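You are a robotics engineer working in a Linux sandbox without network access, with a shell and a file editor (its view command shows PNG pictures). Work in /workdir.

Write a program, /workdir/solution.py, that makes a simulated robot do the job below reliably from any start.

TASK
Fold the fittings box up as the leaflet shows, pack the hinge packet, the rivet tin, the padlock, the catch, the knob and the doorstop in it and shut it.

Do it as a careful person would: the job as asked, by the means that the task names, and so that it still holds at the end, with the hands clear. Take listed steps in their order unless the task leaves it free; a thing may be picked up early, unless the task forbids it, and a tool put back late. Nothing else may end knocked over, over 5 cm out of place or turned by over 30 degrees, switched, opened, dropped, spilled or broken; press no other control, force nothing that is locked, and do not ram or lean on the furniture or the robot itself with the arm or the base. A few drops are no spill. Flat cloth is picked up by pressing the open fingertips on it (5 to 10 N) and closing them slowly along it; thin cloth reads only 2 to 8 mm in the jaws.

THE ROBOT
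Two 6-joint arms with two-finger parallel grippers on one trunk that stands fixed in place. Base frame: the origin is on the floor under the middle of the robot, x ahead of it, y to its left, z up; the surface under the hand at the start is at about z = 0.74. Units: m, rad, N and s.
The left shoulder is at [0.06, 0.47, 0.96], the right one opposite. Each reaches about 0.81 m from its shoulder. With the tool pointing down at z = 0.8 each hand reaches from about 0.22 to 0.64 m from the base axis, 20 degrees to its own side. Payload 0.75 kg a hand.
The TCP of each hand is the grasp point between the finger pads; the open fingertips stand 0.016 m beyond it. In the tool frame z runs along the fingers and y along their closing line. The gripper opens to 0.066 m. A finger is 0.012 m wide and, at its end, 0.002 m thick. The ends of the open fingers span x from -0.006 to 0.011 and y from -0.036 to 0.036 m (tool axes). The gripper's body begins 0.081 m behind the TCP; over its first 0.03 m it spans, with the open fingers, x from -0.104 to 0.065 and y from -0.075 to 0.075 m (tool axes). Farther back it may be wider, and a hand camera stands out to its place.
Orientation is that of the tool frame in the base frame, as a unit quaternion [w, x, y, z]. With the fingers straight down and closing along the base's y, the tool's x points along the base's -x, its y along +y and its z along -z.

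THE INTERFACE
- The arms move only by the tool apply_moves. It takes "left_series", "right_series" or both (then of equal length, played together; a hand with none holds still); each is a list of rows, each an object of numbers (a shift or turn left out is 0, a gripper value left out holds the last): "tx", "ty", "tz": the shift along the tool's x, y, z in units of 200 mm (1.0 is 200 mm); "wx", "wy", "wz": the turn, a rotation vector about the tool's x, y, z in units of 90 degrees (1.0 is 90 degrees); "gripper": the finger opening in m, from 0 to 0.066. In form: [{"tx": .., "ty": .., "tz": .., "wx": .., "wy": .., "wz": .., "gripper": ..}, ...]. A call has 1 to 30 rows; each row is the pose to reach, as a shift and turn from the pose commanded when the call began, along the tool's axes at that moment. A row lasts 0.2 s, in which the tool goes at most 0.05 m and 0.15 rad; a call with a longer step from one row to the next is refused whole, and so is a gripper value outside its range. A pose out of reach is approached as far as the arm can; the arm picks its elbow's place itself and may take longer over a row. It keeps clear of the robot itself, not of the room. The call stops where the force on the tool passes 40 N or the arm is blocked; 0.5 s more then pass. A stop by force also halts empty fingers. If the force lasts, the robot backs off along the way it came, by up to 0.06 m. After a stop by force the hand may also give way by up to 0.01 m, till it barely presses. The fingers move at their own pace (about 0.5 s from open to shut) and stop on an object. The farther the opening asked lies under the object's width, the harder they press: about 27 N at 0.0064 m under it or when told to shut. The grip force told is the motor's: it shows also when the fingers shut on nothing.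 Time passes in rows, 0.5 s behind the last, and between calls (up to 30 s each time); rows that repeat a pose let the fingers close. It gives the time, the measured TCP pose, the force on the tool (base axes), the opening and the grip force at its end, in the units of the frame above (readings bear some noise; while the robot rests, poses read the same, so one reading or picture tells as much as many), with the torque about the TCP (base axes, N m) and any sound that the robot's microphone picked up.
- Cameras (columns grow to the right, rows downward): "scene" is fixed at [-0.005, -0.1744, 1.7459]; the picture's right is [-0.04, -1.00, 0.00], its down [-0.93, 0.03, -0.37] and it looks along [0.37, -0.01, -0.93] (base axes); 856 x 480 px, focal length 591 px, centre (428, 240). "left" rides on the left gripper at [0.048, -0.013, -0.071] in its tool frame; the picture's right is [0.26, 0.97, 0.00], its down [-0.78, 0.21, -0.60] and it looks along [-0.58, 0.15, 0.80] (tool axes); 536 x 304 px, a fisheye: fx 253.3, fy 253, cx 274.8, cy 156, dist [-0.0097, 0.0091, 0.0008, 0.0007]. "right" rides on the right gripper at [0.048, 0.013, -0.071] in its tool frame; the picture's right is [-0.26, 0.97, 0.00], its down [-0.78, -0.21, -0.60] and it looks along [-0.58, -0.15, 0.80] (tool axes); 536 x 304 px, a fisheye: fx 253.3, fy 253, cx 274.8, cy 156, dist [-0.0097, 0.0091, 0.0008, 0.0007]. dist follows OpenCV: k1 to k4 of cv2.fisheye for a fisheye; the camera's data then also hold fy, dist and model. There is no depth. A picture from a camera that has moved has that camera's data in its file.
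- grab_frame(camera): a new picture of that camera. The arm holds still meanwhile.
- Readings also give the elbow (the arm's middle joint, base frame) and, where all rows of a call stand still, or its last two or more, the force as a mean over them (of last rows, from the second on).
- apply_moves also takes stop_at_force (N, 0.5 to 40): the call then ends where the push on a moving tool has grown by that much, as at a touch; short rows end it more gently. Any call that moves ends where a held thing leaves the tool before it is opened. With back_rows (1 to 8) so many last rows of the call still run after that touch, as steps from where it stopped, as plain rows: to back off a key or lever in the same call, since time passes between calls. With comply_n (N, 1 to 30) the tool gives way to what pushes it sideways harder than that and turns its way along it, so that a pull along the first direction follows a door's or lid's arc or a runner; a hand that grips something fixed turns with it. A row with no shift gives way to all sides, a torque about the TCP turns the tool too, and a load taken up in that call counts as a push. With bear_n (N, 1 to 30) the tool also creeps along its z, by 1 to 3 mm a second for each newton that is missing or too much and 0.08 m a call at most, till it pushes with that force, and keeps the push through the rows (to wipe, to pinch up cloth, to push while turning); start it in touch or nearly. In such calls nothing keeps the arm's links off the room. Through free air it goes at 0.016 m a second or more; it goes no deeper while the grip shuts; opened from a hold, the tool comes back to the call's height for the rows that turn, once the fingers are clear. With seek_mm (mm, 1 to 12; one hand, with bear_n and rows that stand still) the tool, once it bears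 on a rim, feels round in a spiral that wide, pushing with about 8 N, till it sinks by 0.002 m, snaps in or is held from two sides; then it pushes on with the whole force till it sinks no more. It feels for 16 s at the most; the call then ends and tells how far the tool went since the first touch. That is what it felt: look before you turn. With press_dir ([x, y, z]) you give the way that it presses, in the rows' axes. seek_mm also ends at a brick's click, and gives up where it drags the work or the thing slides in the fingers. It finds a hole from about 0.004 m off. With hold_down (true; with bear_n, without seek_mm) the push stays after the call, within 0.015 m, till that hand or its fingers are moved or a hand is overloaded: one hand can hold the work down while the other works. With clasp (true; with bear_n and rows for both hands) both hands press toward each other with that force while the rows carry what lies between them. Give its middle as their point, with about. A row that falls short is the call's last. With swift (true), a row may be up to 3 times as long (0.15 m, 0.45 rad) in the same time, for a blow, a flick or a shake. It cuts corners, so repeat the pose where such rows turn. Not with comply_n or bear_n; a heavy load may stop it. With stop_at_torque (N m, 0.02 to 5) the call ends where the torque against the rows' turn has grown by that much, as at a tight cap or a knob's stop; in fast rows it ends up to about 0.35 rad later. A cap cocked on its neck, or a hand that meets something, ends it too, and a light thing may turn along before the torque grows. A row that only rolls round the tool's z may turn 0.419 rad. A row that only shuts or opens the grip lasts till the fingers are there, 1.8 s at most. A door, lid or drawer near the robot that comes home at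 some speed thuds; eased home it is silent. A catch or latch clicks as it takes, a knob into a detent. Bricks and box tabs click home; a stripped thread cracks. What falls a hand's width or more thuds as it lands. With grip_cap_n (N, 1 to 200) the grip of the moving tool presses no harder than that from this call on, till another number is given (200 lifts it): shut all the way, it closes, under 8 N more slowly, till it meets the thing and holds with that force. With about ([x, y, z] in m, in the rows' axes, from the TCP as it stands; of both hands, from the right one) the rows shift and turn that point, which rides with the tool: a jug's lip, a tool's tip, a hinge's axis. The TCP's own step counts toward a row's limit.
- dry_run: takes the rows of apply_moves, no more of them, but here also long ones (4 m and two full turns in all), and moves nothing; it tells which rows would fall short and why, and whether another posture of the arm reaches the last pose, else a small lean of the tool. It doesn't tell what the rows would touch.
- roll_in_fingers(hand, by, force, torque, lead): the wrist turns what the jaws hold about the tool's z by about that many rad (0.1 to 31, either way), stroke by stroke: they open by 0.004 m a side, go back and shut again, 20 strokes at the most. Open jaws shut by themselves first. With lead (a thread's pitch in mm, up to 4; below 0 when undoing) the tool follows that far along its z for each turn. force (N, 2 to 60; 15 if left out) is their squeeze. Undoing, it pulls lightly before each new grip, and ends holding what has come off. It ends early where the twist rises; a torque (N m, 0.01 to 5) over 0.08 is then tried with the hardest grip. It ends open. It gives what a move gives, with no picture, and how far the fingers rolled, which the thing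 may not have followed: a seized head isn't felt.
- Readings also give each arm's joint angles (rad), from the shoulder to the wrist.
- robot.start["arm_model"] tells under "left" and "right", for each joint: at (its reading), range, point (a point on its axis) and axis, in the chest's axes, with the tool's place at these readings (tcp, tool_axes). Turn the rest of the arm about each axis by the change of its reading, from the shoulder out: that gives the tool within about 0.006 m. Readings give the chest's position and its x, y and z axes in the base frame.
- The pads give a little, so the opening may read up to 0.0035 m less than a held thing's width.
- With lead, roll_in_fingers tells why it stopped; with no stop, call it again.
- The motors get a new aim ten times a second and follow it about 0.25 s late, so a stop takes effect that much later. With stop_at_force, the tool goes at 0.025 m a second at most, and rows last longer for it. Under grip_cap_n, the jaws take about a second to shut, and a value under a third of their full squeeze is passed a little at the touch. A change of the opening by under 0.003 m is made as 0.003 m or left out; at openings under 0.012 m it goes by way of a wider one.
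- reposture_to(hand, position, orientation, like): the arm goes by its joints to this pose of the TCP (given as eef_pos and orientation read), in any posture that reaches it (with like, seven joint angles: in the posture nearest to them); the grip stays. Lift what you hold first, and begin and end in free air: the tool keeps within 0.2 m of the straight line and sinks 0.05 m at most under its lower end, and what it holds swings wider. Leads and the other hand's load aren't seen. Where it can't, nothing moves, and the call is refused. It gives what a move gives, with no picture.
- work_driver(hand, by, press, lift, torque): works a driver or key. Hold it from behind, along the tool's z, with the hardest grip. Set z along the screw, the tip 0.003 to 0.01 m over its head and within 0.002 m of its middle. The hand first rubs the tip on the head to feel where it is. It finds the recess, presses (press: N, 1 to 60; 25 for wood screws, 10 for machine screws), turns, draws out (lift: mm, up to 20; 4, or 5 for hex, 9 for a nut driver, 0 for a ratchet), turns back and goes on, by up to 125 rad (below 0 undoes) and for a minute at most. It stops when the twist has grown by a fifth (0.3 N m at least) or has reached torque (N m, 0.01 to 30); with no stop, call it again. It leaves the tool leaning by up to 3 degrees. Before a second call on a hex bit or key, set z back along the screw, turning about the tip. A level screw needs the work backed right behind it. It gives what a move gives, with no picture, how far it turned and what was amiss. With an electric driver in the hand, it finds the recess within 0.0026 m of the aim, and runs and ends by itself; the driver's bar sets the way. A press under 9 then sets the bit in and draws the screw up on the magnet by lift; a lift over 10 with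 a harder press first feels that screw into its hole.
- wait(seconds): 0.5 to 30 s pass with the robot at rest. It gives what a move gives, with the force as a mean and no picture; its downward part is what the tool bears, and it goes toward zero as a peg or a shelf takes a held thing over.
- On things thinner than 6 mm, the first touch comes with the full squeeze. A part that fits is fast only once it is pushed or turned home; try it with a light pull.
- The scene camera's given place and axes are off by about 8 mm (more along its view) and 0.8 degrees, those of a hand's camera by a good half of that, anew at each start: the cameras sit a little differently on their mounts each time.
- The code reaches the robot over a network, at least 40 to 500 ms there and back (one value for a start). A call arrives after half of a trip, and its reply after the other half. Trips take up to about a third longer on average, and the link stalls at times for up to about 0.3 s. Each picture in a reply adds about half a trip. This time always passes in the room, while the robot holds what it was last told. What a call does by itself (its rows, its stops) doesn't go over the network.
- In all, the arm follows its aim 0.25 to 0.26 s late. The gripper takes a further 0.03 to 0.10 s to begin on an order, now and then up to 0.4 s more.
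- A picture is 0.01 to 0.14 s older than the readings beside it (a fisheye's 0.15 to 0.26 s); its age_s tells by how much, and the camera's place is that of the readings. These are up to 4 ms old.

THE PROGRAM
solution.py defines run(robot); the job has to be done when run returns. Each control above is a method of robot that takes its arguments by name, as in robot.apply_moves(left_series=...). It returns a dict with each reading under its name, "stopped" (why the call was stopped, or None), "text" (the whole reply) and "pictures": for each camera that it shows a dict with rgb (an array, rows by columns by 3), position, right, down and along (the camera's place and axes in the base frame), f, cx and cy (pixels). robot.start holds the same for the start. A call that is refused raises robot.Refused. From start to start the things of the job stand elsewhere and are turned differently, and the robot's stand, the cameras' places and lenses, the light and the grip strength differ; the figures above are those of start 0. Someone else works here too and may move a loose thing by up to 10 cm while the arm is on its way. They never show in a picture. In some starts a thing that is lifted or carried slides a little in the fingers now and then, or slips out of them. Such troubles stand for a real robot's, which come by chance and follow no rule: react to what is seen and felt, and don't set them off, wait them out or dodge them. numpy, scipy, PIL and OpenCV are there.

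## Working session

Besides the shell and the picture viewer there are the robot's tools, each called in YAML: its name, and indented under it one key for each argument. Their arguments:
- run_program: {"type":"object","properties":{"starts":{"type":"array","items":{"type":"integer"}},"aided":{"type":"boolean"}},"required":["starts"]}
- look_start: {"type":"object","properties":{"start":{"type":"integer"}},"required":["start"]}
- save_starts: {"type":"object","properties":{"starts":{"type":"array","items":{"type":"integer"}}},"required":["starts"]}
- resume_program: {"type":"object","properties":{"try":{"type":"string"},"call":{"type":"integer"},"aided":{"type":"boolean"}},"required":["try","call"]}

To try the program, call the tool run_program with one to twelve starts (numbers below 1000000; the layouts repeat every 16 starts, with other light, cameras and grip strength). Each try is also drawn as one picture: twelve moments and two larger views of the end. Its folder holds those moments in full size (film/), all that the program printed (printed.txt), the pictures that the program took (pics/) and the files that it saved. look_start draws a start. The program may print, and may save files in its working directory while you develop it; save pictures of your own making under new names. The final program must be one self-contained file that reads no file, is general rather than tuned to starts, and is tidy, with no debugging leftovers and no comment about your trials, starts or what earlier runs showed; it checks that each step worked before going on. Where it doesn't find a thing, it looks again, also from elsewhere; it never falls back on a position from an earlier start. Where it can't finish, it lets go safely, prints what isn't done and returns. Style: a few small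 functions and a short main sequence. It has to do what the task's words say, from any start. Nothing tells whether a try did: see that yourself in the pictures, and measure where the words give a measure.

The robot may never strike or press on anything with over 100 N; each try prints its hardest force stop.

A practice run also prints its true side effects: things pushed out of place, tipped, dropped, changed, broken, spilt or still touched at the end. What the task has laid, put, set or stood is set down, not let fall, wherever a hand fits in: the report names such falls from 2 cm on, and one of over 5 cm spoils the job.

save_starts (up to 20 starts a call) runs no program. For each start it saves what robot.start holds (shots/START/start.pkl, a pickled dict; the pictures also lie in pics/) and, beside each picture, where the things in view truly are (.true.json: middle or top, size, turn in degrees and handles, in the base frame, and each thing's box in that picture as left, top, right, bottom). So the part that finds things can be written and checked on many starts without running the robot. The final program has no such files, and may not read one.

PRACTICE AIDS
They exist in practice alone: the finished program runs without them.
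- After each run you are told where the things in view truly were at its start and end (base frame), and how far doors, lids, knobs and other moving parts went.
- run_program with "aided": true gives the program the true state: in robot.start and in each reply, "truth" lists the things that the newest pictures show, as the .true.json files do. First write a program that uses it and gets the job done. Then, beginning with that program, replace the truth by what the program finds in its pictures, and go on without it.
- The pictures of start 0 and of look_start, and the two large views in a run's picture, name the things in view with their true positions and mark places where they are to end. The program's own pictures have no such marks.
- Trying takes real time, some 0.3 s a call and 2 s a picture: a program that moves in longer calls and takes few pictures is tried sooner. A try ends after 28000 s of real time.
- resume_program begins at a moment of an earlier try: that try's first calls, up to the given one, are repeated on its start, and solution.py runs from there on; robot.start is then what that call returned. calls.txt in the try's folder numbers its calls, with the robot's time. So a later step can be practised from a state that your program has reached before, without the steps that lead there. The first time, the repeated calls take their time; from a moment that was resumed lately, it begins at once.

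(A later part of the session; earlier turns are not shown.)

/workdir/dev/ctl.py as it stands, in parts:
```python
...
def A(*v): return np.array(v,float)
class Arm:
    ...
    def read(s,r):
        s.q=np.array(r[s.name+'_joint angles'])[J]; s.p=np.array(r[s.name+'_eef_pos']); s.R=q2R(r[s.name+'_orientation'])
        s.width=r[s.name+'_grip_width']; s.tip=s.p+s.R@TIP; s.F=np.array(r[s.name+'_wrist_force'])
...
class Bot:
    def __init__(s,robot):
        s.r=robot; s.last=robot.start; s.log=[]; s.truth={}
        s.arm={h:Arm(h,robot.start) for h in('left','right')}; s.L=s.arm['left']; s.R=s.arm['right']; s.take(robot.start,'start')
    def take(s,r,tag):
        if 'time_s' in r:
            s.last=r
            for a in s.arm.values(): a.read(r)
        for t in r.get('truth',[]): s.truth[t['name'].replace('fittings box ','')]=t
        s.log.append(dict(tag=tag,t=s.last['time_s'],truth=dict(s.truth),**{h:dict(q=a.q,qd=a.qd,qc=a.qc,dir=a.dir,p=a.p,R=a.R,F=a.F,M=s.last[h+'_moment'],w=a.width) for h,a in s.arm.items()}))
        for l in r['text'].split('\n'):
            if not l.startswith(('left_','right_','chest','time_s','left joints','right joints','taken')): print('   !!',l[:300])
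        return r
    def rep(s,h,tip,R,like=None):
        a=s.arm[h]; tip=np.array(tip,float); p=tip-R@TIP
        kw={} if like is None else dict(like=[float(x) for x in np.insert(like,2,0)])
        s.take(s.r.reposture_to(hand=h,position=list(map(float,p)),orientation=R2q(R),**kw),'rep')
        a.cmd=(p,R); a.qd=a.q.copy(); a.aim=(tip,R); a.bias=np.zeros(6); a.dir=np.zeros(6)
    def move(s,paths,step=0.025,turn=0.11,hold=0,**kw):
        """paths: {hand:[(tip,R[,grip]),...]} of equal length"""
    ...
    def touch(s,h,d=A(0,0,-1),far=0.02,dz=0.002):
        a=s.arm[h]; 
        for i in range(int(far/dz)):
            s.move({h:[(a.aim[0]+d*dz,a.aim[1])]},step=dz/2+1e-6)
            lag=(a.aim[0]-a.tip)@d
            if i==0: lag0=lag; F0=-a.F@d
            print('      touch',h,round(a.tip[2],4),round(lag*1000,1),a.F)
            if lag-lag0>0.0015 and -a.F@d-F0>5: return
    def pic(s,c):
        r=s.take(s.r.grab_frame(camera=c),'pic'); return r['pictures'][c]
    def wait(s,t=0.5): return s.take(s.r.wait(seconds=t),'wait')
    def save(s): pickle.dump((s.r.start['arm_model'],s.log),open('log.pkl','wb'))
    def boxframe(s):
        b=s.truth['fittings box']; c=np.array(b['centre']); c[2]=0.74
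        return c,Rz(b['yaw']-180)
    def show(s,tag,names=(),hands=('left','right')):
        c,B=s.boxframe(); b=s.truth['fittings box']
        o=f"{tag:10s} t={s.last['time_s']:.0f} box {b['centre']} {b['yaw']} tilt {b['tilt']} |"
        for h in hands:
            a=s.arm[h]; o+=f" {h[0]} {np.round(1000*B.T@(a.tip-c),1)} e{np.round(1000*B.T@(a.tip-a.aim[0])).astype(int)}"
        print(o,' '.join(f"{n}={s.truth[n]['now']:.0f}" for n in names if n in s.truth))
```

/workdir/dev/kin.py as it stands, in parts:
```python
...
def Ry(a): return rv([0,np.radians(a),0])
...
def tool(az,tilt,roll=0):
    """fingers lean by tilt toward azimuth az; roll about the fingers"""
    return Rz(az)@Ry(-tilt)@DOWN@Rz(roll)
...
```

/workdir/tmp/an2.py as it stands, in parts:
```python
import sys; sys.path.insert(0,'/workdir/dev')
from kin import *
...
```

View /workdir/tmp/a.png

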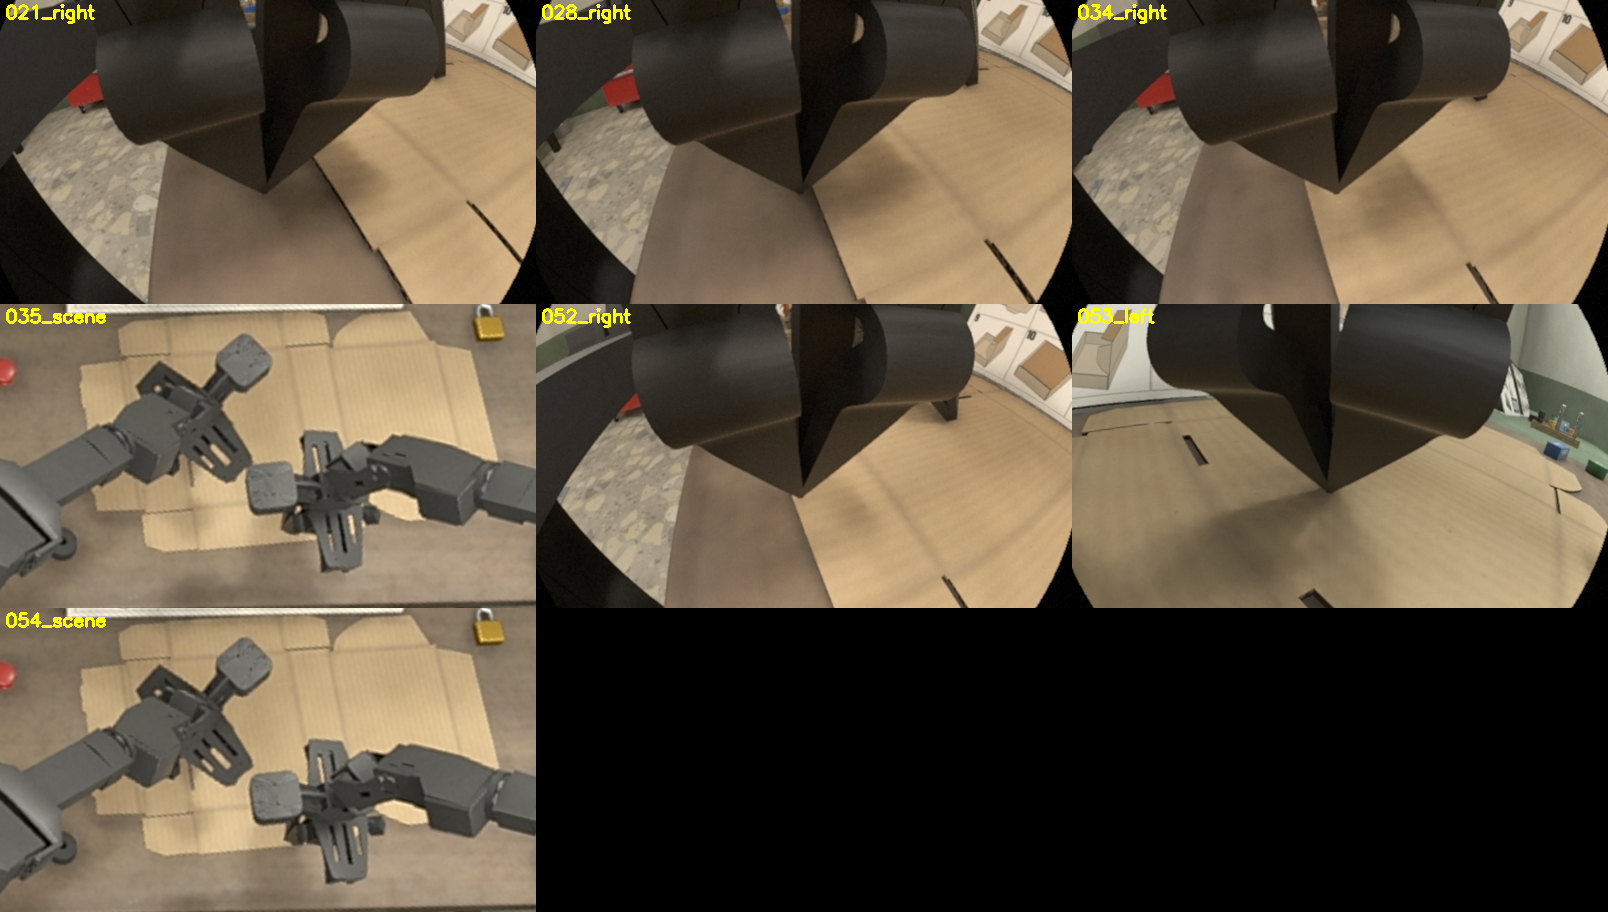

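```bash
cd /workdir; python3 - <<'EOF'
s=open('/workdir/dev/ctl.py').read()
s=s.replace("""    def take(s,r,tag):
""","""    def ckpt(s,name,**extra):
        pickle.dump((s.arm,s.n,s.truth,extra),open(f'ck_{name}.pkl','wb')); print(f'CKPT {name} call {s.n}')
    def restore(s,run,name):
        import glob
        s.arm,s.n,tr,extra=pickle.load(open(glob.glob(f'/workdir/runs/{run}*')[0]+f'/ck_{name}.pkl','rb')); s.L=s.arm['left']; s.R=s.arm['right']
        s.truth={**tr,**s.truth}; return extra
    def take(s,r,tag):
        s.n+=1
""")
s=s.replace("s.log=[]; s.truth={}","s.log=[]; s.truth={}; s.n=-1")
s=s.replace("            print('      touch',h,round(a.tip[2],4),round(lag*1000,1),a.F)\n","")
s=s.replace("""t={s.last['time_s']:.0f} box {b['centre']} {b['yaw']} tilt {b['tilt']} |""","""t={s.last['time_s']:.0f} box {b['centre'][0]*1000:.0f},{b['centre'][1]*1000:.0f},{b['centre'][2]*1000-741:.0f} {b['yaw']:.0f}/{b['tilt']} |""")
s=s.replace("""{np.round(1000*B.T@(a.tip-c),1)}""","""{np.round(1000*B.T@(a.tip-c)).astype(int)}""")
s=s.replace("""f"{n}={s.truth[n]['now']:.0f}" for""","""f"{''.join(w[0] for w in n.split())}={s.truth[n]['now']:.0f}" for""")
open('/workdir/dev/ctl.py','w').write(s)
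EOF
cat > solution.py <<'EOF'
import sys; sys.path.insert(0,'/workdir/dev')
from ctl import *
def run(robot):
    b=Bot(robot)
    b.rep('left',[0.38,0.3,0.95],tool(-40,10)); b.rep('right',[0.35,-0.3,0.95],tool(40,10))
    b.pic('scene')
    c,B=b.boxframe()
    W=lambda u,v,z: c+B@A(u,v,z)/1000
    RL=tool(-55,30); RR=tool(90,20,0)
    N=['right side','right front ear','right back ear']
    b.move({'left':[(W(0,30,60),RL,0),(W(0,30,14),RL,0)],'right':[(W(-165,-20,60),RR,0),(W(-165,-20,14),RR,0)]}); b.show('above',N)
    b.touch('left'); b.ckpt('held')
    for RR in (tool(90,20,0),Ry(-15)@tool(90,20,0)):
        b.move({'right':[(W(-160,-20,30),RR),(W(-160,-20,12),RR)]})
        b.touch('right'); z0=(b.R.tip[2]-0.74)*1000
        for u in (-145,-138,-132,-126):
            b.move({'right':[(W(u,-20,z0-1),RR)]},step=0.003); b.show(f'u{u}',N,['right'])
        b.pic('right')
        for u,z in ((-126,3),(-126,7),(-126,12),(-126,20)):
            b.move({'right':[(W(u,-20,z0+z),RR)]},step=0.003); b.show(f'z{z}',N,['right'])
        b.pic('right')
        if b.truth['right side']['now']>5: break
    else: return
    for u,z in ((-120,25),(-110,32),(-100,35)):
        b.move({'right':[(W(u,-20,z0+z),RR)]},step=0.005); b.show(f'u{u}',N,['right'])
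    for u,z in ((-100,35),(-90,35),(-80,32),(-70,25)):
        b.move({'right':[(W(u,-20,z0+z),RR)]},step=0.005); b.show(f'u{u}',N,['right'])
        b.move({'right':[(W(-140,-20,z0+35),RR)]},step=0.01); b.show(f' back',N,[])
    b.wait(5); b.show('wait',N)
    b.pic('right'); b.pic('left'); b.pic('scene')
    b.save()
EOF
```

```text
(no output)
```

run_program:
  starts: [5]
  aided: true

```text
start 5: the program ran to its end; ended at 48 s after 45 calls; force stops 0; side effects: order box is still touched; picture: runs/007_start5/film.png
truly, at the start (base frame, m): fittings box middle [0.464, -0.002, 0.741], turned -176.0 degrees; hinge packet middle [0.381, -0.353, 0.75], turned -104.0 degrees; fittings box inside top [0.465, -0.004, 0.743], turned -176.0 degrees; rivet tin middle [0.305, -0.367, 0.75], turned -108.0 degrees; padlock middle [0.607, -0.329, 0.748], turned 4.0 degrees; catch middle [0.686, 0.251, 0.748], turned 113.0 degrees; knob middle [0.532, 0.274, 0.752], turned -39.0 degrees; doorstop middle [0.324, 0.209, 0.751], turned 148.0 degrees; water tube middle [0.363, 0.735, 0.783], turned -90.0 degrees; electrode cap middle [0.351, 0.645, 0.752], turned -90.0 degrees; flat hinge middle [0.331, 0.935, 0.759], turned -90.0 degrees; fittings box right lid wing middle [0.367, -0.207, 0.741], turned to 0.0 degrees (shut 90.0, open 0.0); fittings box right back ear middle [0.349, -0.11, 0.741], turned to 0.0 degrees (shut 90.0, open 0.0); fittings box right side middle [0.343, -0.011, 0.741], turned to 0.0 degrees (shut 90.0, open 0.0); fittings box lid middle [0.478, -0.196, 0.741], turned to 0.0 degrees (shut 90.0, open 0.0); fittings box back wall middle [0.471, -0.102, 0.741], turned to -0.0 degrees (shut 90.0, open 0.0)
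truly, at the end (base frame, m): fittings box middle [0.476, -0.003, 0.741], turned -175.0 degrees; hinge packet middle [0.381, -0.353, 0.75], turned -104.0 degrees; fittings box inside top [0.476, -0.005, 0.743], turned -175.0 degrees; rivet tin middle [0.305, -0.367, 0.75], turned -108.0 degrees; padlock middle [0.607, -0.329, 0.748], turned 4.0 degrees; catch middle [0.686, 0.251, 0.748], turned 113.0 degrees; knob middle [0.532, 0.274, 0.752], turned -39.0 degrees; doorstop middle [0.324, 0.209, 0.751], turned 148.0 degrees; fittings box right side middle [0.354, -0.013, 0.741], turned to -0.0 degrees (shut 90.0, open 0.0); fittings box front wall middle [0.467, 0.096, 0.742], turned to 0.0 degrees (shut 90.0, open 0.0); fittings box right back ear middle [0.363, -0.112, 0.742], turned to 0.0 degrees (shut 90.0, open 0.0); fittings box wall top middle [0.465, 0.125, 0.742], turned to -0.0 degrees (shut 90.0, open 0.0); fittings box inner wall middle [0.462, 0.153, 0.742], turned to -0.0 degrees (shut 90.0, open 0.0); fittings box right front ear middle [0.346, 0.086, 0.742], turned to 0.0 degrees (shut 90.0, open 0.0); fittings box left side middle [0.597, 0.007, 0.742], turned to 0.2 degrees (shut 90.0, open 0.0); fittings box back wall middle [0.484, -0.103, 0.741], turned to -0.0 degrees (shut 90.0, open 0.0)
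truly, parts that move: fittings box right lid wing turns from 90 (shut) to 0 (open) degrees: 0 at the start, 0 to 0 on the way, 0 at the end; fittings box right back ear turns from 90 (shut) to 0 (open) degrees: 0 at the start, 0 to 0 on the way, 0 at the end; fittings box right side turns from 90 (shut) to 0 (open) degrees: 0 at the start, 0 to 7.5 on the way, -0 at the end; fittings box lid turns from 90 (shut) to 0 (open) degrees: 0 at the start, 0 to 0 on the way, 0 at the end; fittings box back wall turns from 90 (shut) to 0 (open) degrees: -0 at the start, -0 to -0 on the way, -0 at the end; fittings box inner wall turns from 90 (shut) to 0 (open) degrees: -0 at the start, -0 to -0 on the way, -0 at the end; fittings box wall top turns from 90 (shut) to 0 (open) degrees: -0 at the start, -0 to -0 on the way, -0 at the end; fittings box right front ear turns from 90 (shut) to 0 (open) degrees: -0 at the start, -0 to -0 on the way, 0 at the end
above      t=7 box 464,-2,0 -176/0 | l [-4 30 14] e[-4  0  0] r [-169  -21   12] e[-4 -1 -2] rs=0 rfe=-0 rbe=0
CKPT held call 13
u-145      t=24 box 467,-5,0 -176/0 | r [-156  -14    6] e[-9  3  1] rs=0 rfe=0 rbe=0
u-138      t=26 box 467,-5,0 -176/0 | r [-150  -13    6] e[-9  4  1] rs=0 rfe=0 rbe=0
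u-132      t=27 box 468,-5,0 -176/0 | r [-147  -13    6] e[-12   4   1] rs=-0 rfe=0 rbe=0
u-126      t=28 box 470,-4,0 -176/0 | r [-147  -12    6] e[-15   5   1] rs=-0 rfe=0 rbe=0
z3         t=29 box 473,-3,0 -176/0 | r [-147  -14    6] e[-12   4  -3] rs=0 rfe=0 rbe=0
z7         t=30 box 473,-3,0 -175/0 | r [-147  -13    7] e[-12   3  -5] rs=1 rfe=0 rbe=0
z12        t=31 box 473,-3,0 -175/0 | r [-135  -20   13] e[ 0 -4 -4] rs=1 rfe=0 rbe=0
z20        t=32 box 473,-3,0 -175/0 | r [-135  -20   22] e[ 1 -4 -3] rs=1 rfe=0 rbe=0
u-145      t=40 box 473,-4,0 -175/0 | r [-162  -10    6] e[-8  5  1] rs=1 rfe=0 rbe=0
u-138      t=42 box 473,-4,0 -175/0 | r [-156   -9    6] e[-8  6  1] rs=1 rfe=0 rbe=0
u-132      t=43 box 473,-4,0 -175/0 | r [-150  -11    6] e[-8  4  1] rs=1 rfe=0 rbe=0
u-126      t=44 box 474,-3,0 -175/0 | r [-149  -10    6] e[-13   6   1] rs=1 rfe=0 rbe=0
z3         t=45 box 475,-3,0 -175/0 | r [-149  -10    6] e[-12   6  -2] rs=1 rfe=0 rbe=0
z7         t=46 box 475,-3,0 -175/0 | r [-149  -11    8] e[-12   5  -5] rs=4 rfe=0 rbe=0
z12        t=47 box 475,-3,1 -175/0 | r [-149  -11   12] e[-11   5  -6] rs=8 rfe=0 rbe=0
z20        t=48 box 476,-3,0 -175/0 | r [-136  -17   25] e[ 2 -2 -1] rs=-0 rfe=0 rbe=0
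```

```bash
cd /workdir; cat > solution.py <<'EOF'
import sys; sys.path.insert(0,'/workdir/dev')
from ctl import *
def run(robot):
    b=Bot(robot); b.restore('007','held')
    c,B=b.boxframe()
    RR=tool(4,35,-90); off=RR@A(0,0.033,0)
    W=lambda u,v,z: c+B@A(u,v,z)/1000-off
    N=['right side','right front ear','right back ear']
    print(off)
    b.move({'right':[(W(-160,-40,30),RR,0.066),(W(-160,-40,14),RR)]}); print(b.R.q)
    b.touch('right'); z0=(b.R.tip[2]+off[2]-0.74)*1000
    print(z0,'centre u offset',B.T@off*1000)
    for u in (-145,-138,-132,-126):
        b.move({'right':[(W(u,-40,z0-1),RR)]},step=0.003); b.show(f'u{u}',N,['right'])
    b.pic('right')
    for u,z in ((-126,3),(-126,7),(-125,12),(-122,17),(-118,23)):
        b.move({'right':[(W(u,-40,z0+z),RR)]},step=0.003); b.show(f'z{z}',N,['right'])
        if z in(12,23): b.pic('right')
    b.move({'right':[(W(-165,-40,z0+30),RR)]},step=0.005); b.show(f'back',N,['right'])
    b.ckpt('lifted'); b.pic('right')
    b.save()
EOF
```

```text
(no output)
```

resume_program:
  try: "007_start5"
  call: 13
  aided: true

```text
start 5: the program ran to its end; ended at 43 s after 25 calls; force stops 0; side effects: order box is still touched; picture: runs/008_start5/film.png
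truly, at the start (base frame, m): fittings box middle [0.464, -0.002, 0.741], turned -176.0 degrees; hinge packet middle [0.381, -0.353, 0.75], turned -104.0 degrees; fittings box inside top [0.465, -0.004, 0.743], turned -176.0 degrees; rivet tin middle [0.305, -0.367, 0.75], turned -108.0 degrees; padlock middle [0.607, -0.329, 0.748], turned 4.0 degrees; catch middle [0.686, 0.251, 0.748], turned 113.0 degrees; knob middle [0.532, 0.274, 0.752], turned -39.0 degrees; doorstop middle [0.324, 0.209, 0.751], turned 148.0 degrees; water tube middle [0.363, 0.735, 0.783], turned -90.0 degrees; electrode cap middle [0.351, 0.645, 0.752], turned -90.0 degrees; flat hinge middle [0.331, 0.935, 0.759], turned -90.0 degrees; fittings box right lid wing middle [0.367, -0.207, 0.741], turned to 0.0 degrees (shut 90.0, open 0.0); fittings box right back ear middle [0.349, -0.11, 0.741], turned to 0.0 degrees (shut 90.0, open 0.0); fittings box right side middle [0.343, -0.011, 0.741], turned to 0.0 degrees (shut 90.0, open 0.0); fittings box lid middle [0.478, -0.196, 0.741], turned to 0.0 degrees (shut 90.0, open 0.0); fittings box back wall middle [0.471, -0.102, 0.741], turned to -0.0 degrees (shut 90.0, open 0.0)
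truly, at the end (base frame, m): fittings box middle [0.481, -0.001, 0.741], turned -172.0 degrees; hinge packet middle [0.381, -0.353, 0.75], turned -104.0 degrees; fittings box inside top [0.482, -0.003, 0.743], turned -172.0 degrees; rivet tin middle [0.305, -0.367, 0.75], turned -108.0 degrees; padlock middle [0.607, -0.329, 0.748], turned 4.0 degrees; catch middle [0.686, 0.251, 0.748], turned 113.0 degrees; knob middle [0.532, 0.274, 0.752], turned -39.0 degrees; doorstop middle [0.324, 0.209, 0.751], turned 148.0 degrees; fittings box front wall middle [0.467, 0.098, 0.742], turned to 0.0 degrees (shut 90.0, open 0.0); fittings box right side middle [0.361, -0.019, 0.741], turned to 0.0 degrees (shut 90.0, open 0.0); fittings box wall top middle [0.463, 0.126, 0.742], turned to -0.0 degrees (shut 90.0, open 0.0); fittings box right back ear middle [0.375, -0.117, 0.742], turned to 0.0 degrees (shut 90.0, open 0.0); fittings box inner wall middle [0.459, 0.154, 0.742], turned to -0.0 degrees (shut 90.0, open 0.0); fittings box right front ear middle [0.346, 0.08, 0.742], turned to 0.0 degrees (shut 90.0, open 0.0); fittings box back wall middle [0.496, -0.1, 0.741], turned to 0.0 degrees (shut 90.0, open 0.0); fittings box left side middle [0.602, 0.017, 0.742], turned to 0.1 degrees (shut 90.0, open 0.0)
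truly, parts that move: fittings box right lid wing turns from 90 (shut) to 0 (open) degrees: 0 at the start, 0 to 0 on the way, 0 at the end; fittings box right back ear turns from 90 (shut) to 0 (open) degrees: 0 at the start, 0 to 0 on the way, 0 at the end; fittings box right side turns from 90 (shut) to 0 (open) degrees: 0 at the start, 0 to 0.1 on the way, 0 at the end; fittings box lid turns from 90 (shut) to 0 (open) degrees: 0 at the start, 0 to 0 on the way, 0 at the end; fittings box back wall turns from 90 (shut) to 0 (open) degrees: -0 at the start, -0 to -0 on the way, 0 at the end; fittings box inner wall turns from 90 (shut) to 0 (open) degrees: -0 at the start, -0 to -0 on the way, -0 at the end; fittings box wall top turns from 90 (shut) to 0 (open) degrees: -0 at the start, -0 to -0 on the way, -0 at the end; fittings box right front ear turns from 90 (shut) to 0 (open) degrees: -0 at the start, -0 to -0 on the way, 0 at the end
[-0.02696617 -0.00188566 -0.01892802]
[ 1.215  0.642  1.726 -0.911  0.721  0.264]
-2.2166875649043405 centre u offset [-27.03201746   0.         -18.9280224 ]
u-145      t=31 box 471,-5,0 -175/0 | r [-130  -31   17] e[-7  5  1] rs=0 rfe=0 rbe=0
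u-138      t=32 box 472,-4,0 -174/0 | r [-129  -27   17] e[-11   9   1] rs=0 rfe=0 rbe=0
u-132      t=33 box 477,-2,0 -173/0 | r [-129  -26   17] e[-11  10   1] rs=0 rfe=0 rbe=0
u-126      t=34 box 480,-1,0 -172/0 | r [-128  -23   17] e[-13  11   1] rs=0 rfe=0 rbe=0
z3         t=35 box 481,-1,0 -172/0 | r [-129  -25   17] e[-12   9  -3] rs=0 rfe=0 rbe=0
z7         t=36 box 481,-1,0 -172/0 | r [-128  -27   18] e[-11   7  -6] rs=0 rfe=0 rbe=0
z12        t=37 box 481,-1,0 -172/0 | r [-115  -38   26] e[ 1 -4 -2] rs=-0 rfe=0 rbe=0
z17        t=38 box 481,-1,0 -172/0 | r [-113  -35   31] e[-1 -1 -3] rs=0 rfe=0 rbe=0
z23        t=40 box 481,-1,0 -172/0 | r [-110  -37   37] e[-1 -2 -3] rs=0 rfe=0 rbe=0
back       t=42 box 481,-1,0 -172/0 | r [-156  -31   44] e[-1  0 -3] rs=0 rfe=0 rbe=0
CKPT lifted call 37
```

```bash
cd /workdir; python3 dev/mos.py 008 right 2 1.5; cat runs/008*/calls.txt | sed -n '1,3p;24,30p'
```

```text
1 2.1 s reposture_to
2 3.6 s reposture_to
3 3.8 s grab_frame
24 29.0 s apply_moves
25 30.8 s apply_moves
26 32.0 s apply_moves
27 33.0 s apply_moves
28 34.0 s apply_moves
29 34.1 s grab_frame
30 35.2 s apply_moves
```

View /workdir/tmp/a.png

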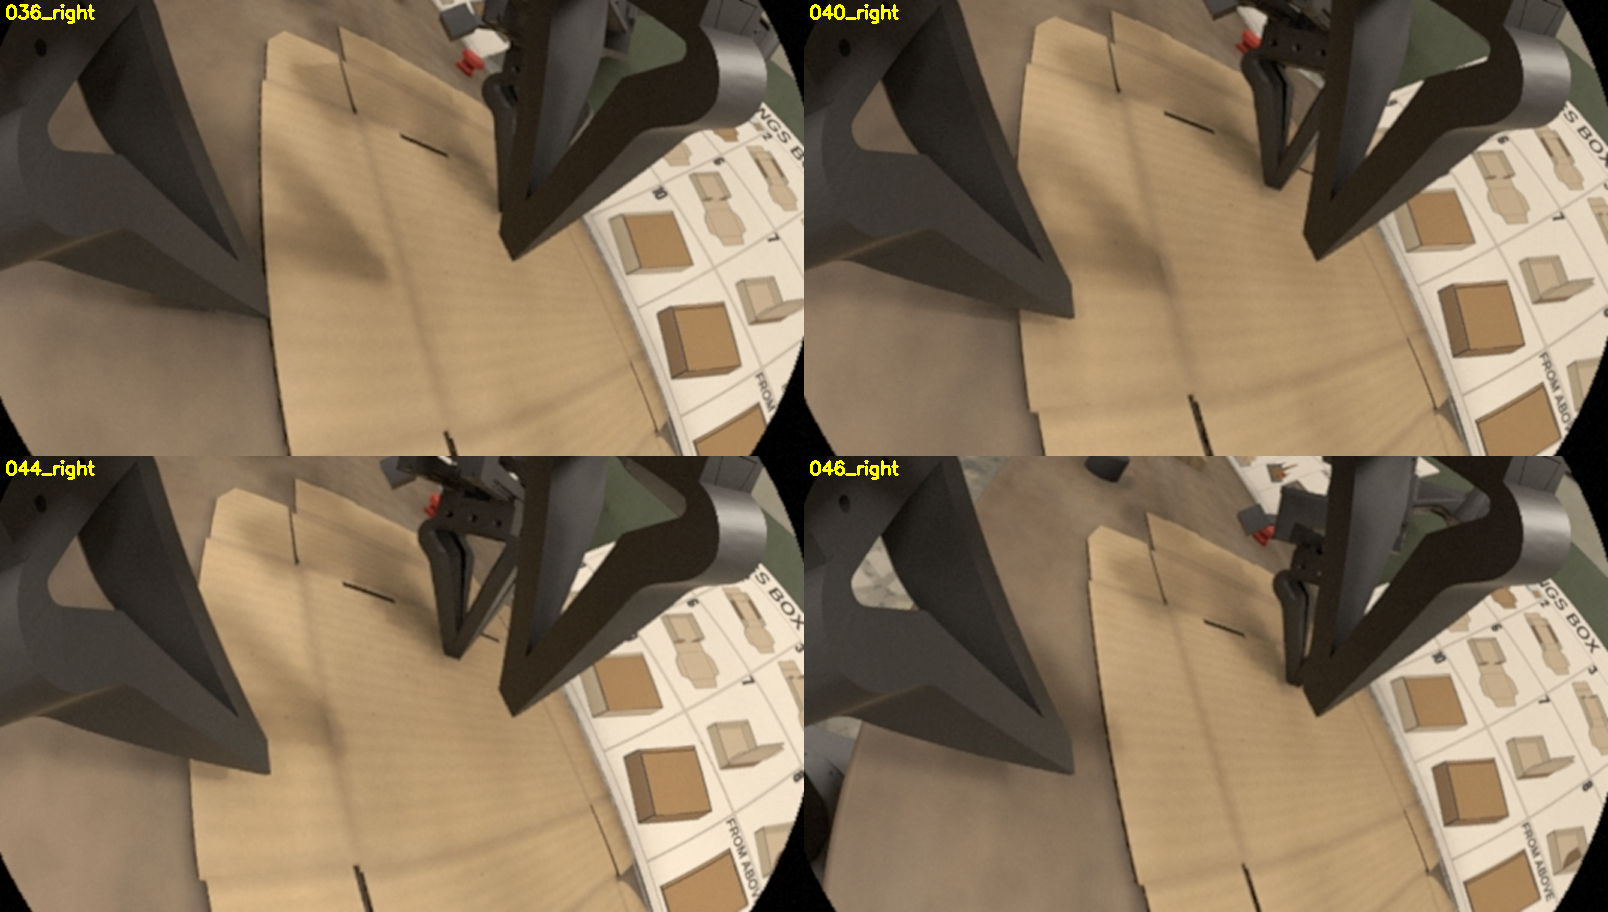

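```bash
cd /workdir; cat > solution.py <<'EOF'
import sys; sys.path.insert(0,'/workdir/dev')
from ctl import *
def run(robot):
    b=Bot(robot)
    b.rep('left',[0.38,0.3,0.95],tool(-40,10)); b.rep('right',[0.35,-0.3,0.95],tool(40,10))
    b.pic('scene')
    c,B=b.boxframe()
    W=lambda u,v,z: c+B@A(u,v,z)/1000-off
    off=0
    RL=B@tool(-70,30)
    N=['right side','right front ear','right back ear']
    b.move({'left':[(W(0,10,60),RL,0),(W(0,10,14),RL,0)],'right':[(W(-130,-20,60),B@tool(90,20,0),0)]})
    b.touch('left'); b.move({'left':[(b.L.aim[0]-A(0,0,0.004),RL)]}); b.show('held',N); print(b.L.F); b.ckpt('held')
    for lean,g in ((0,0.066),(-8,0.066),(8,0.066),(15,0),(25,0)):
        c,B=b.boxframe()
        RR=B@Ry(-lean)@tool(90,8,0); off=RR@A(0,g/2,0)
        print('lean',lean,'grip',g)
        b.move({'right':[(W(-157,0,30),RR,g),(W(-157,0,12),RR)]})
        b.touch('right'); z0=(b.R.tip[2]+off[2]-0.74)*1000
        b.move({'right':[(W(-130,0,z0-1),RR)]},step=0.004); b.show(f'push',N,['right'])
        ths=np.radians([5,12,20,28,36])
        b.move({'right':[(W(-130+50*(1-np.cos(t)),0,z0+3+50*np.sin(t)),RR) for t in ths]},step=0.02); b.show(f'arc',N,['right'])
        b.pic('right')
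        b.move({'right':[(W(-165,0,z0+35),RR)]},step=0.01); b.show(f'back',N,['right'])
        if b.truth['right side']['now']>5: break
    b.ckpt('lifted'); b.pic('right')
    b.save()
EOF
```

```text
(no output)
```

run_program:
  starts: [3]
  aided: true

```text
start 3: the program crashed; ended at 36 s after 28 calls; force stops 0; side effects: order box is still touched; picture: runs/009_start3/film.png
truly, at the start (base frame, m): fittings box middle [0.431, 0.046, 0.741], turned 175.0 degrees; hinge packet middle [0.342, -0.304, 0.75], turned -164.0 degrees; fittings box inside top [0.431, 0.045, 0.743], turned 175.0 degrees; rivet tin middle [0.45, -0.361, 0.75], turned 37.0 degrees; padlock middle [0.686, -0.288, 0.748], turned 63.0 degrees; catch middle [0.304, 0.286, 0.748], turned -53.0 degrees; knob middle [0.542, 0.375, 0.752], turned 35.0 degrees; doorstop middle [0.468, 0.294, 0.751], turned -63.0 degrees; fittings box right front ear middle [0.318, 0.157, 0.741], turned to -0.0 degrees (shut 90.0, open 0.0); fittings box inner wall middle [0.445, 0.203, 0.741], turned to -0.0 degrees (shut 90.0, open 0.0); fittings box wall top middle [0.442, 0.174, 0.741], turned to -0.0 degrees (shut 90.0, open 0.0); fittings box front wall middle [0.44, 0.146, 0.741], turned to -0.0 degrees (shut 90.0, open 0.0); fittings box right lid wing middle [0.302, -0.14, 0.741], turned to 0.0 degrees (shut 90.0, open 0.0); fittings box lid middle [0.413, -0.147, 0.741], turned to 0.0 degrees (shut 90.0, open 0.0); fittings box right back ear middle [0.3, -0.041, 0.741], turned to 0.0 degrees (shut 90.0, open 0.0); fittings box right side middle [0.309, 0.058, 0.741], turned to 0.0 degrees (shut 90.0, open 0.0)
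truly, at the end (base frame, m): fittings box middle [0.437, 0.042, 0.741], turned 174.0 degrees; hinge packet middle [0.342, -0.304, 0.75], turned -164.0 degrees; fittings box inside top [0.437, 0.04, 0.743], turned 174.0 degrees; rivet tin middle [0.45, -0.361, 0.75], turned 37.0 degrees; padlock middle [0.686, -0.288, 0.748], turned 63.0 degrees; catch middle [0.304, 0.286, 0.748], turned -53.0 degrees; knob middle [0.542, 0.375, 0.752], turned 35.0 degrees; doorstop middle [0.468, 0.294, 0.751], turned -63.0 degrees; fittings box right side middle [0.315, 0.055, 0.742], turned to 0.1 degrees (shut 90.0, open 0.0); fittings box front wall middle [0.447, 0.141, 0.741], turned to 0.0 degrees (shut 90.0, open 0.0); fittings box right back ear middle [0.305, -0.044, 0.742], turned to 0.1 degrees (shut 90.0, open 0.0); fittings box wall top middle [0.45, 0.17, 0.742], turned to -0.0 degrees (shut 90.0, open 0.0); fittings box right front ear middle [0.326, 0.154, 0.742], turned to 0.0 degrees (shut 90.0, open 0.0); fittings box back wall middle [0.426, -0.057, 0.741], turned to 0.0 degrees (shut 90.0, open 0.0); fittings box left side middle [0.558, 0.029, 0.742], turned to 0.0 degrees (shut 90.0, open 0.0); fittings box inner wall middle [0.453, 0.198, 0.742], turned to -0.0 degrees (shut 90.0, open 0.0)
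truly, parts that move: fittings box right front ear turns from 90 (shut) to 0 (open) degrees: -0 at the start, -0 to -0 on the way, 0 at the end; fittings box inner wall turns from 90 (shut) to 0 (open) degrees: -0 at the start, -0 to -0 on the way, -0 at the end; fittings box wall top turns from 90 (shut) to 0 (open) degrees: -0 at the start, -0 to -0 on the way, -0 at the end; fittings box front wall turns from 90 (shut) to 0 (open) degrees: -0 at the start, -0 to -0 on the way, 0 at the end; fittings box right lid wing turns from 90 (shut) to 0 (open) degrees: 0 at the start, 0 to 0 on the way, 0 at the end; fittings box lid turns from 90 (shut) to 0 (open) degrees: 0 at the start, 0 to 0 on the way, 0 at the end; fittings box right back ear turns from 90 (shut) to 0 (open) degrees: 0 at the start, 0 to 0.1 on the way, 0.1 at the end; fittings box right side turns from 90 (shut) to 0 (open) degrees: 0 at the start, 0 to 0.1 on the way, 0.1 at the end
held       t=15 box 434,42,0 175/0 | l [1 8 9] e[ 4 -6 11] r [-134  -15   61] e[-1  1  1] rs=0 rfe=0 rbe=0
[-5.8  6.2 14.4]
CKPT held call 11
lean 0 grip 0.066
push       t=23 box 435,41,0 175/0 | r [-102    3    7] e[-4  2  2] rs=0 rfe=0 rbe=0
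arc        t=24 box 435,41,0 175/0 | r [-90  -1  34] e[-1 -2 -5] rs=0 rfe=0 rbe=0
back       t=26 box 435,41,0 174/0 | r [-135   -4   35] e[-1 -2 -6] rs=0 rfe=0 rbe=0
lean -8 grip 0.066
push       t=35 box 437,42,0 174/0 | r [-108    3   10] e[-8  4  2] rs=0 rfe=0 rbe=0
   !! right hand out of reach, approached as far as the arm can: row 1 (row 1: the arm would meet the other arm; short by 0.017 m and 0.017 rad)
Traceback (most recent call last):
  File "solution.py", line 22, in run
    b.move({'right':[(W(-130+50*(1-np.cos(t)),0,z0+3+50*np.sin(t)),RR) for t in ths]},step=0.02); b.show(f'arc',N,['right'])
    ~~~~~~^^^^^^^^^^^^^^^^^^^^^^^^^^^^^^^^^^^^^^^^^^^^^^^^^^^^^^^^^^^^^^^^^^^^^^^^^^^^^^^^^^^^^^
  File "/workdir/dev/ctl.py", line 64, in move
    return s.play(seq,**kw)
           ~~~~~~^^^^^^^^^^
  File "/workdir/dev/ctl.py", line 79, in play
    if r['stopped'] or 'out of reach' in r['text']: s.save(); raise RuntimeError('stopped')
                                                              ^^^^^^^^^^^^^^^^^^^^^^^^^^^^^
RuntimeError: stopped
```

```bash
cd /workdir; python3 dev/mos.py 009 right 1 1.5; python3 - <<'EOF'
import cv2,glob,numpy as np
f=sorted(glob.glob('/workdir/runs/009*/film/*.png'))[-1]
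a=cv2.imread('/workdir/tmp/a.png'); b=cv2.imread(f); print(b.shape)
b=cv2.resize(b,(int(b.shape[1]*a.shape[0]/b.shape[0]),a.shape[0]))
cv2.imwrite('/workdir/tmp/a.png',np.hstack([a,b]))
EOF
```

```text
(400, 640, 3)
```

View /workdir/tmp/a.png

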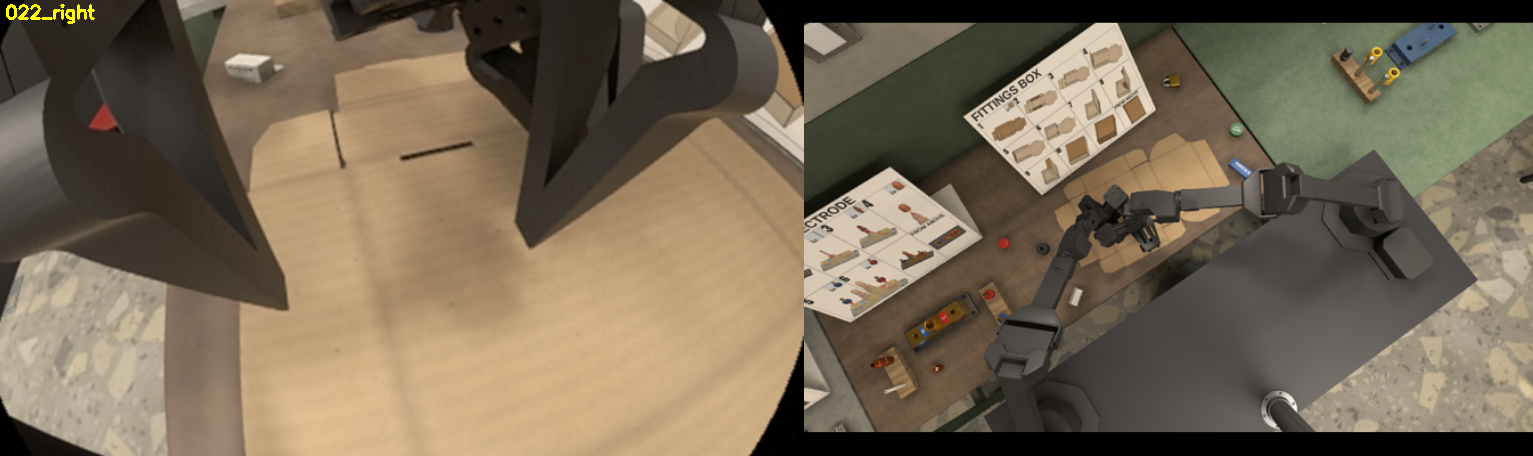

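```bash
cd /workdir; python3 - <<'EOF'
import cv2,glob,numpy as np
fs=sorted(glob.glob('runs/003_start15/pics/*_left.png'))[1:7]+sorted(glob.glob('runs/003_start15/pics/*_right.png'))[1:7]
ims=[cv2.resize(cv2.rotate(cv2.imread(f),cv2.ROTATE_180),None,fx=1.2,fy=1.2,interpolation=cv2.INTER_CUBIC) for f in fs[0:3]+fs[6:9]+[fs[4],fs[10],fs[11]]]
cv2.imwrite('tmp/a.png',np.vstack([np.hstack(ims[i:i+3]) for i in (0,3,6)]))
EOF
```

```text
(no output)
```

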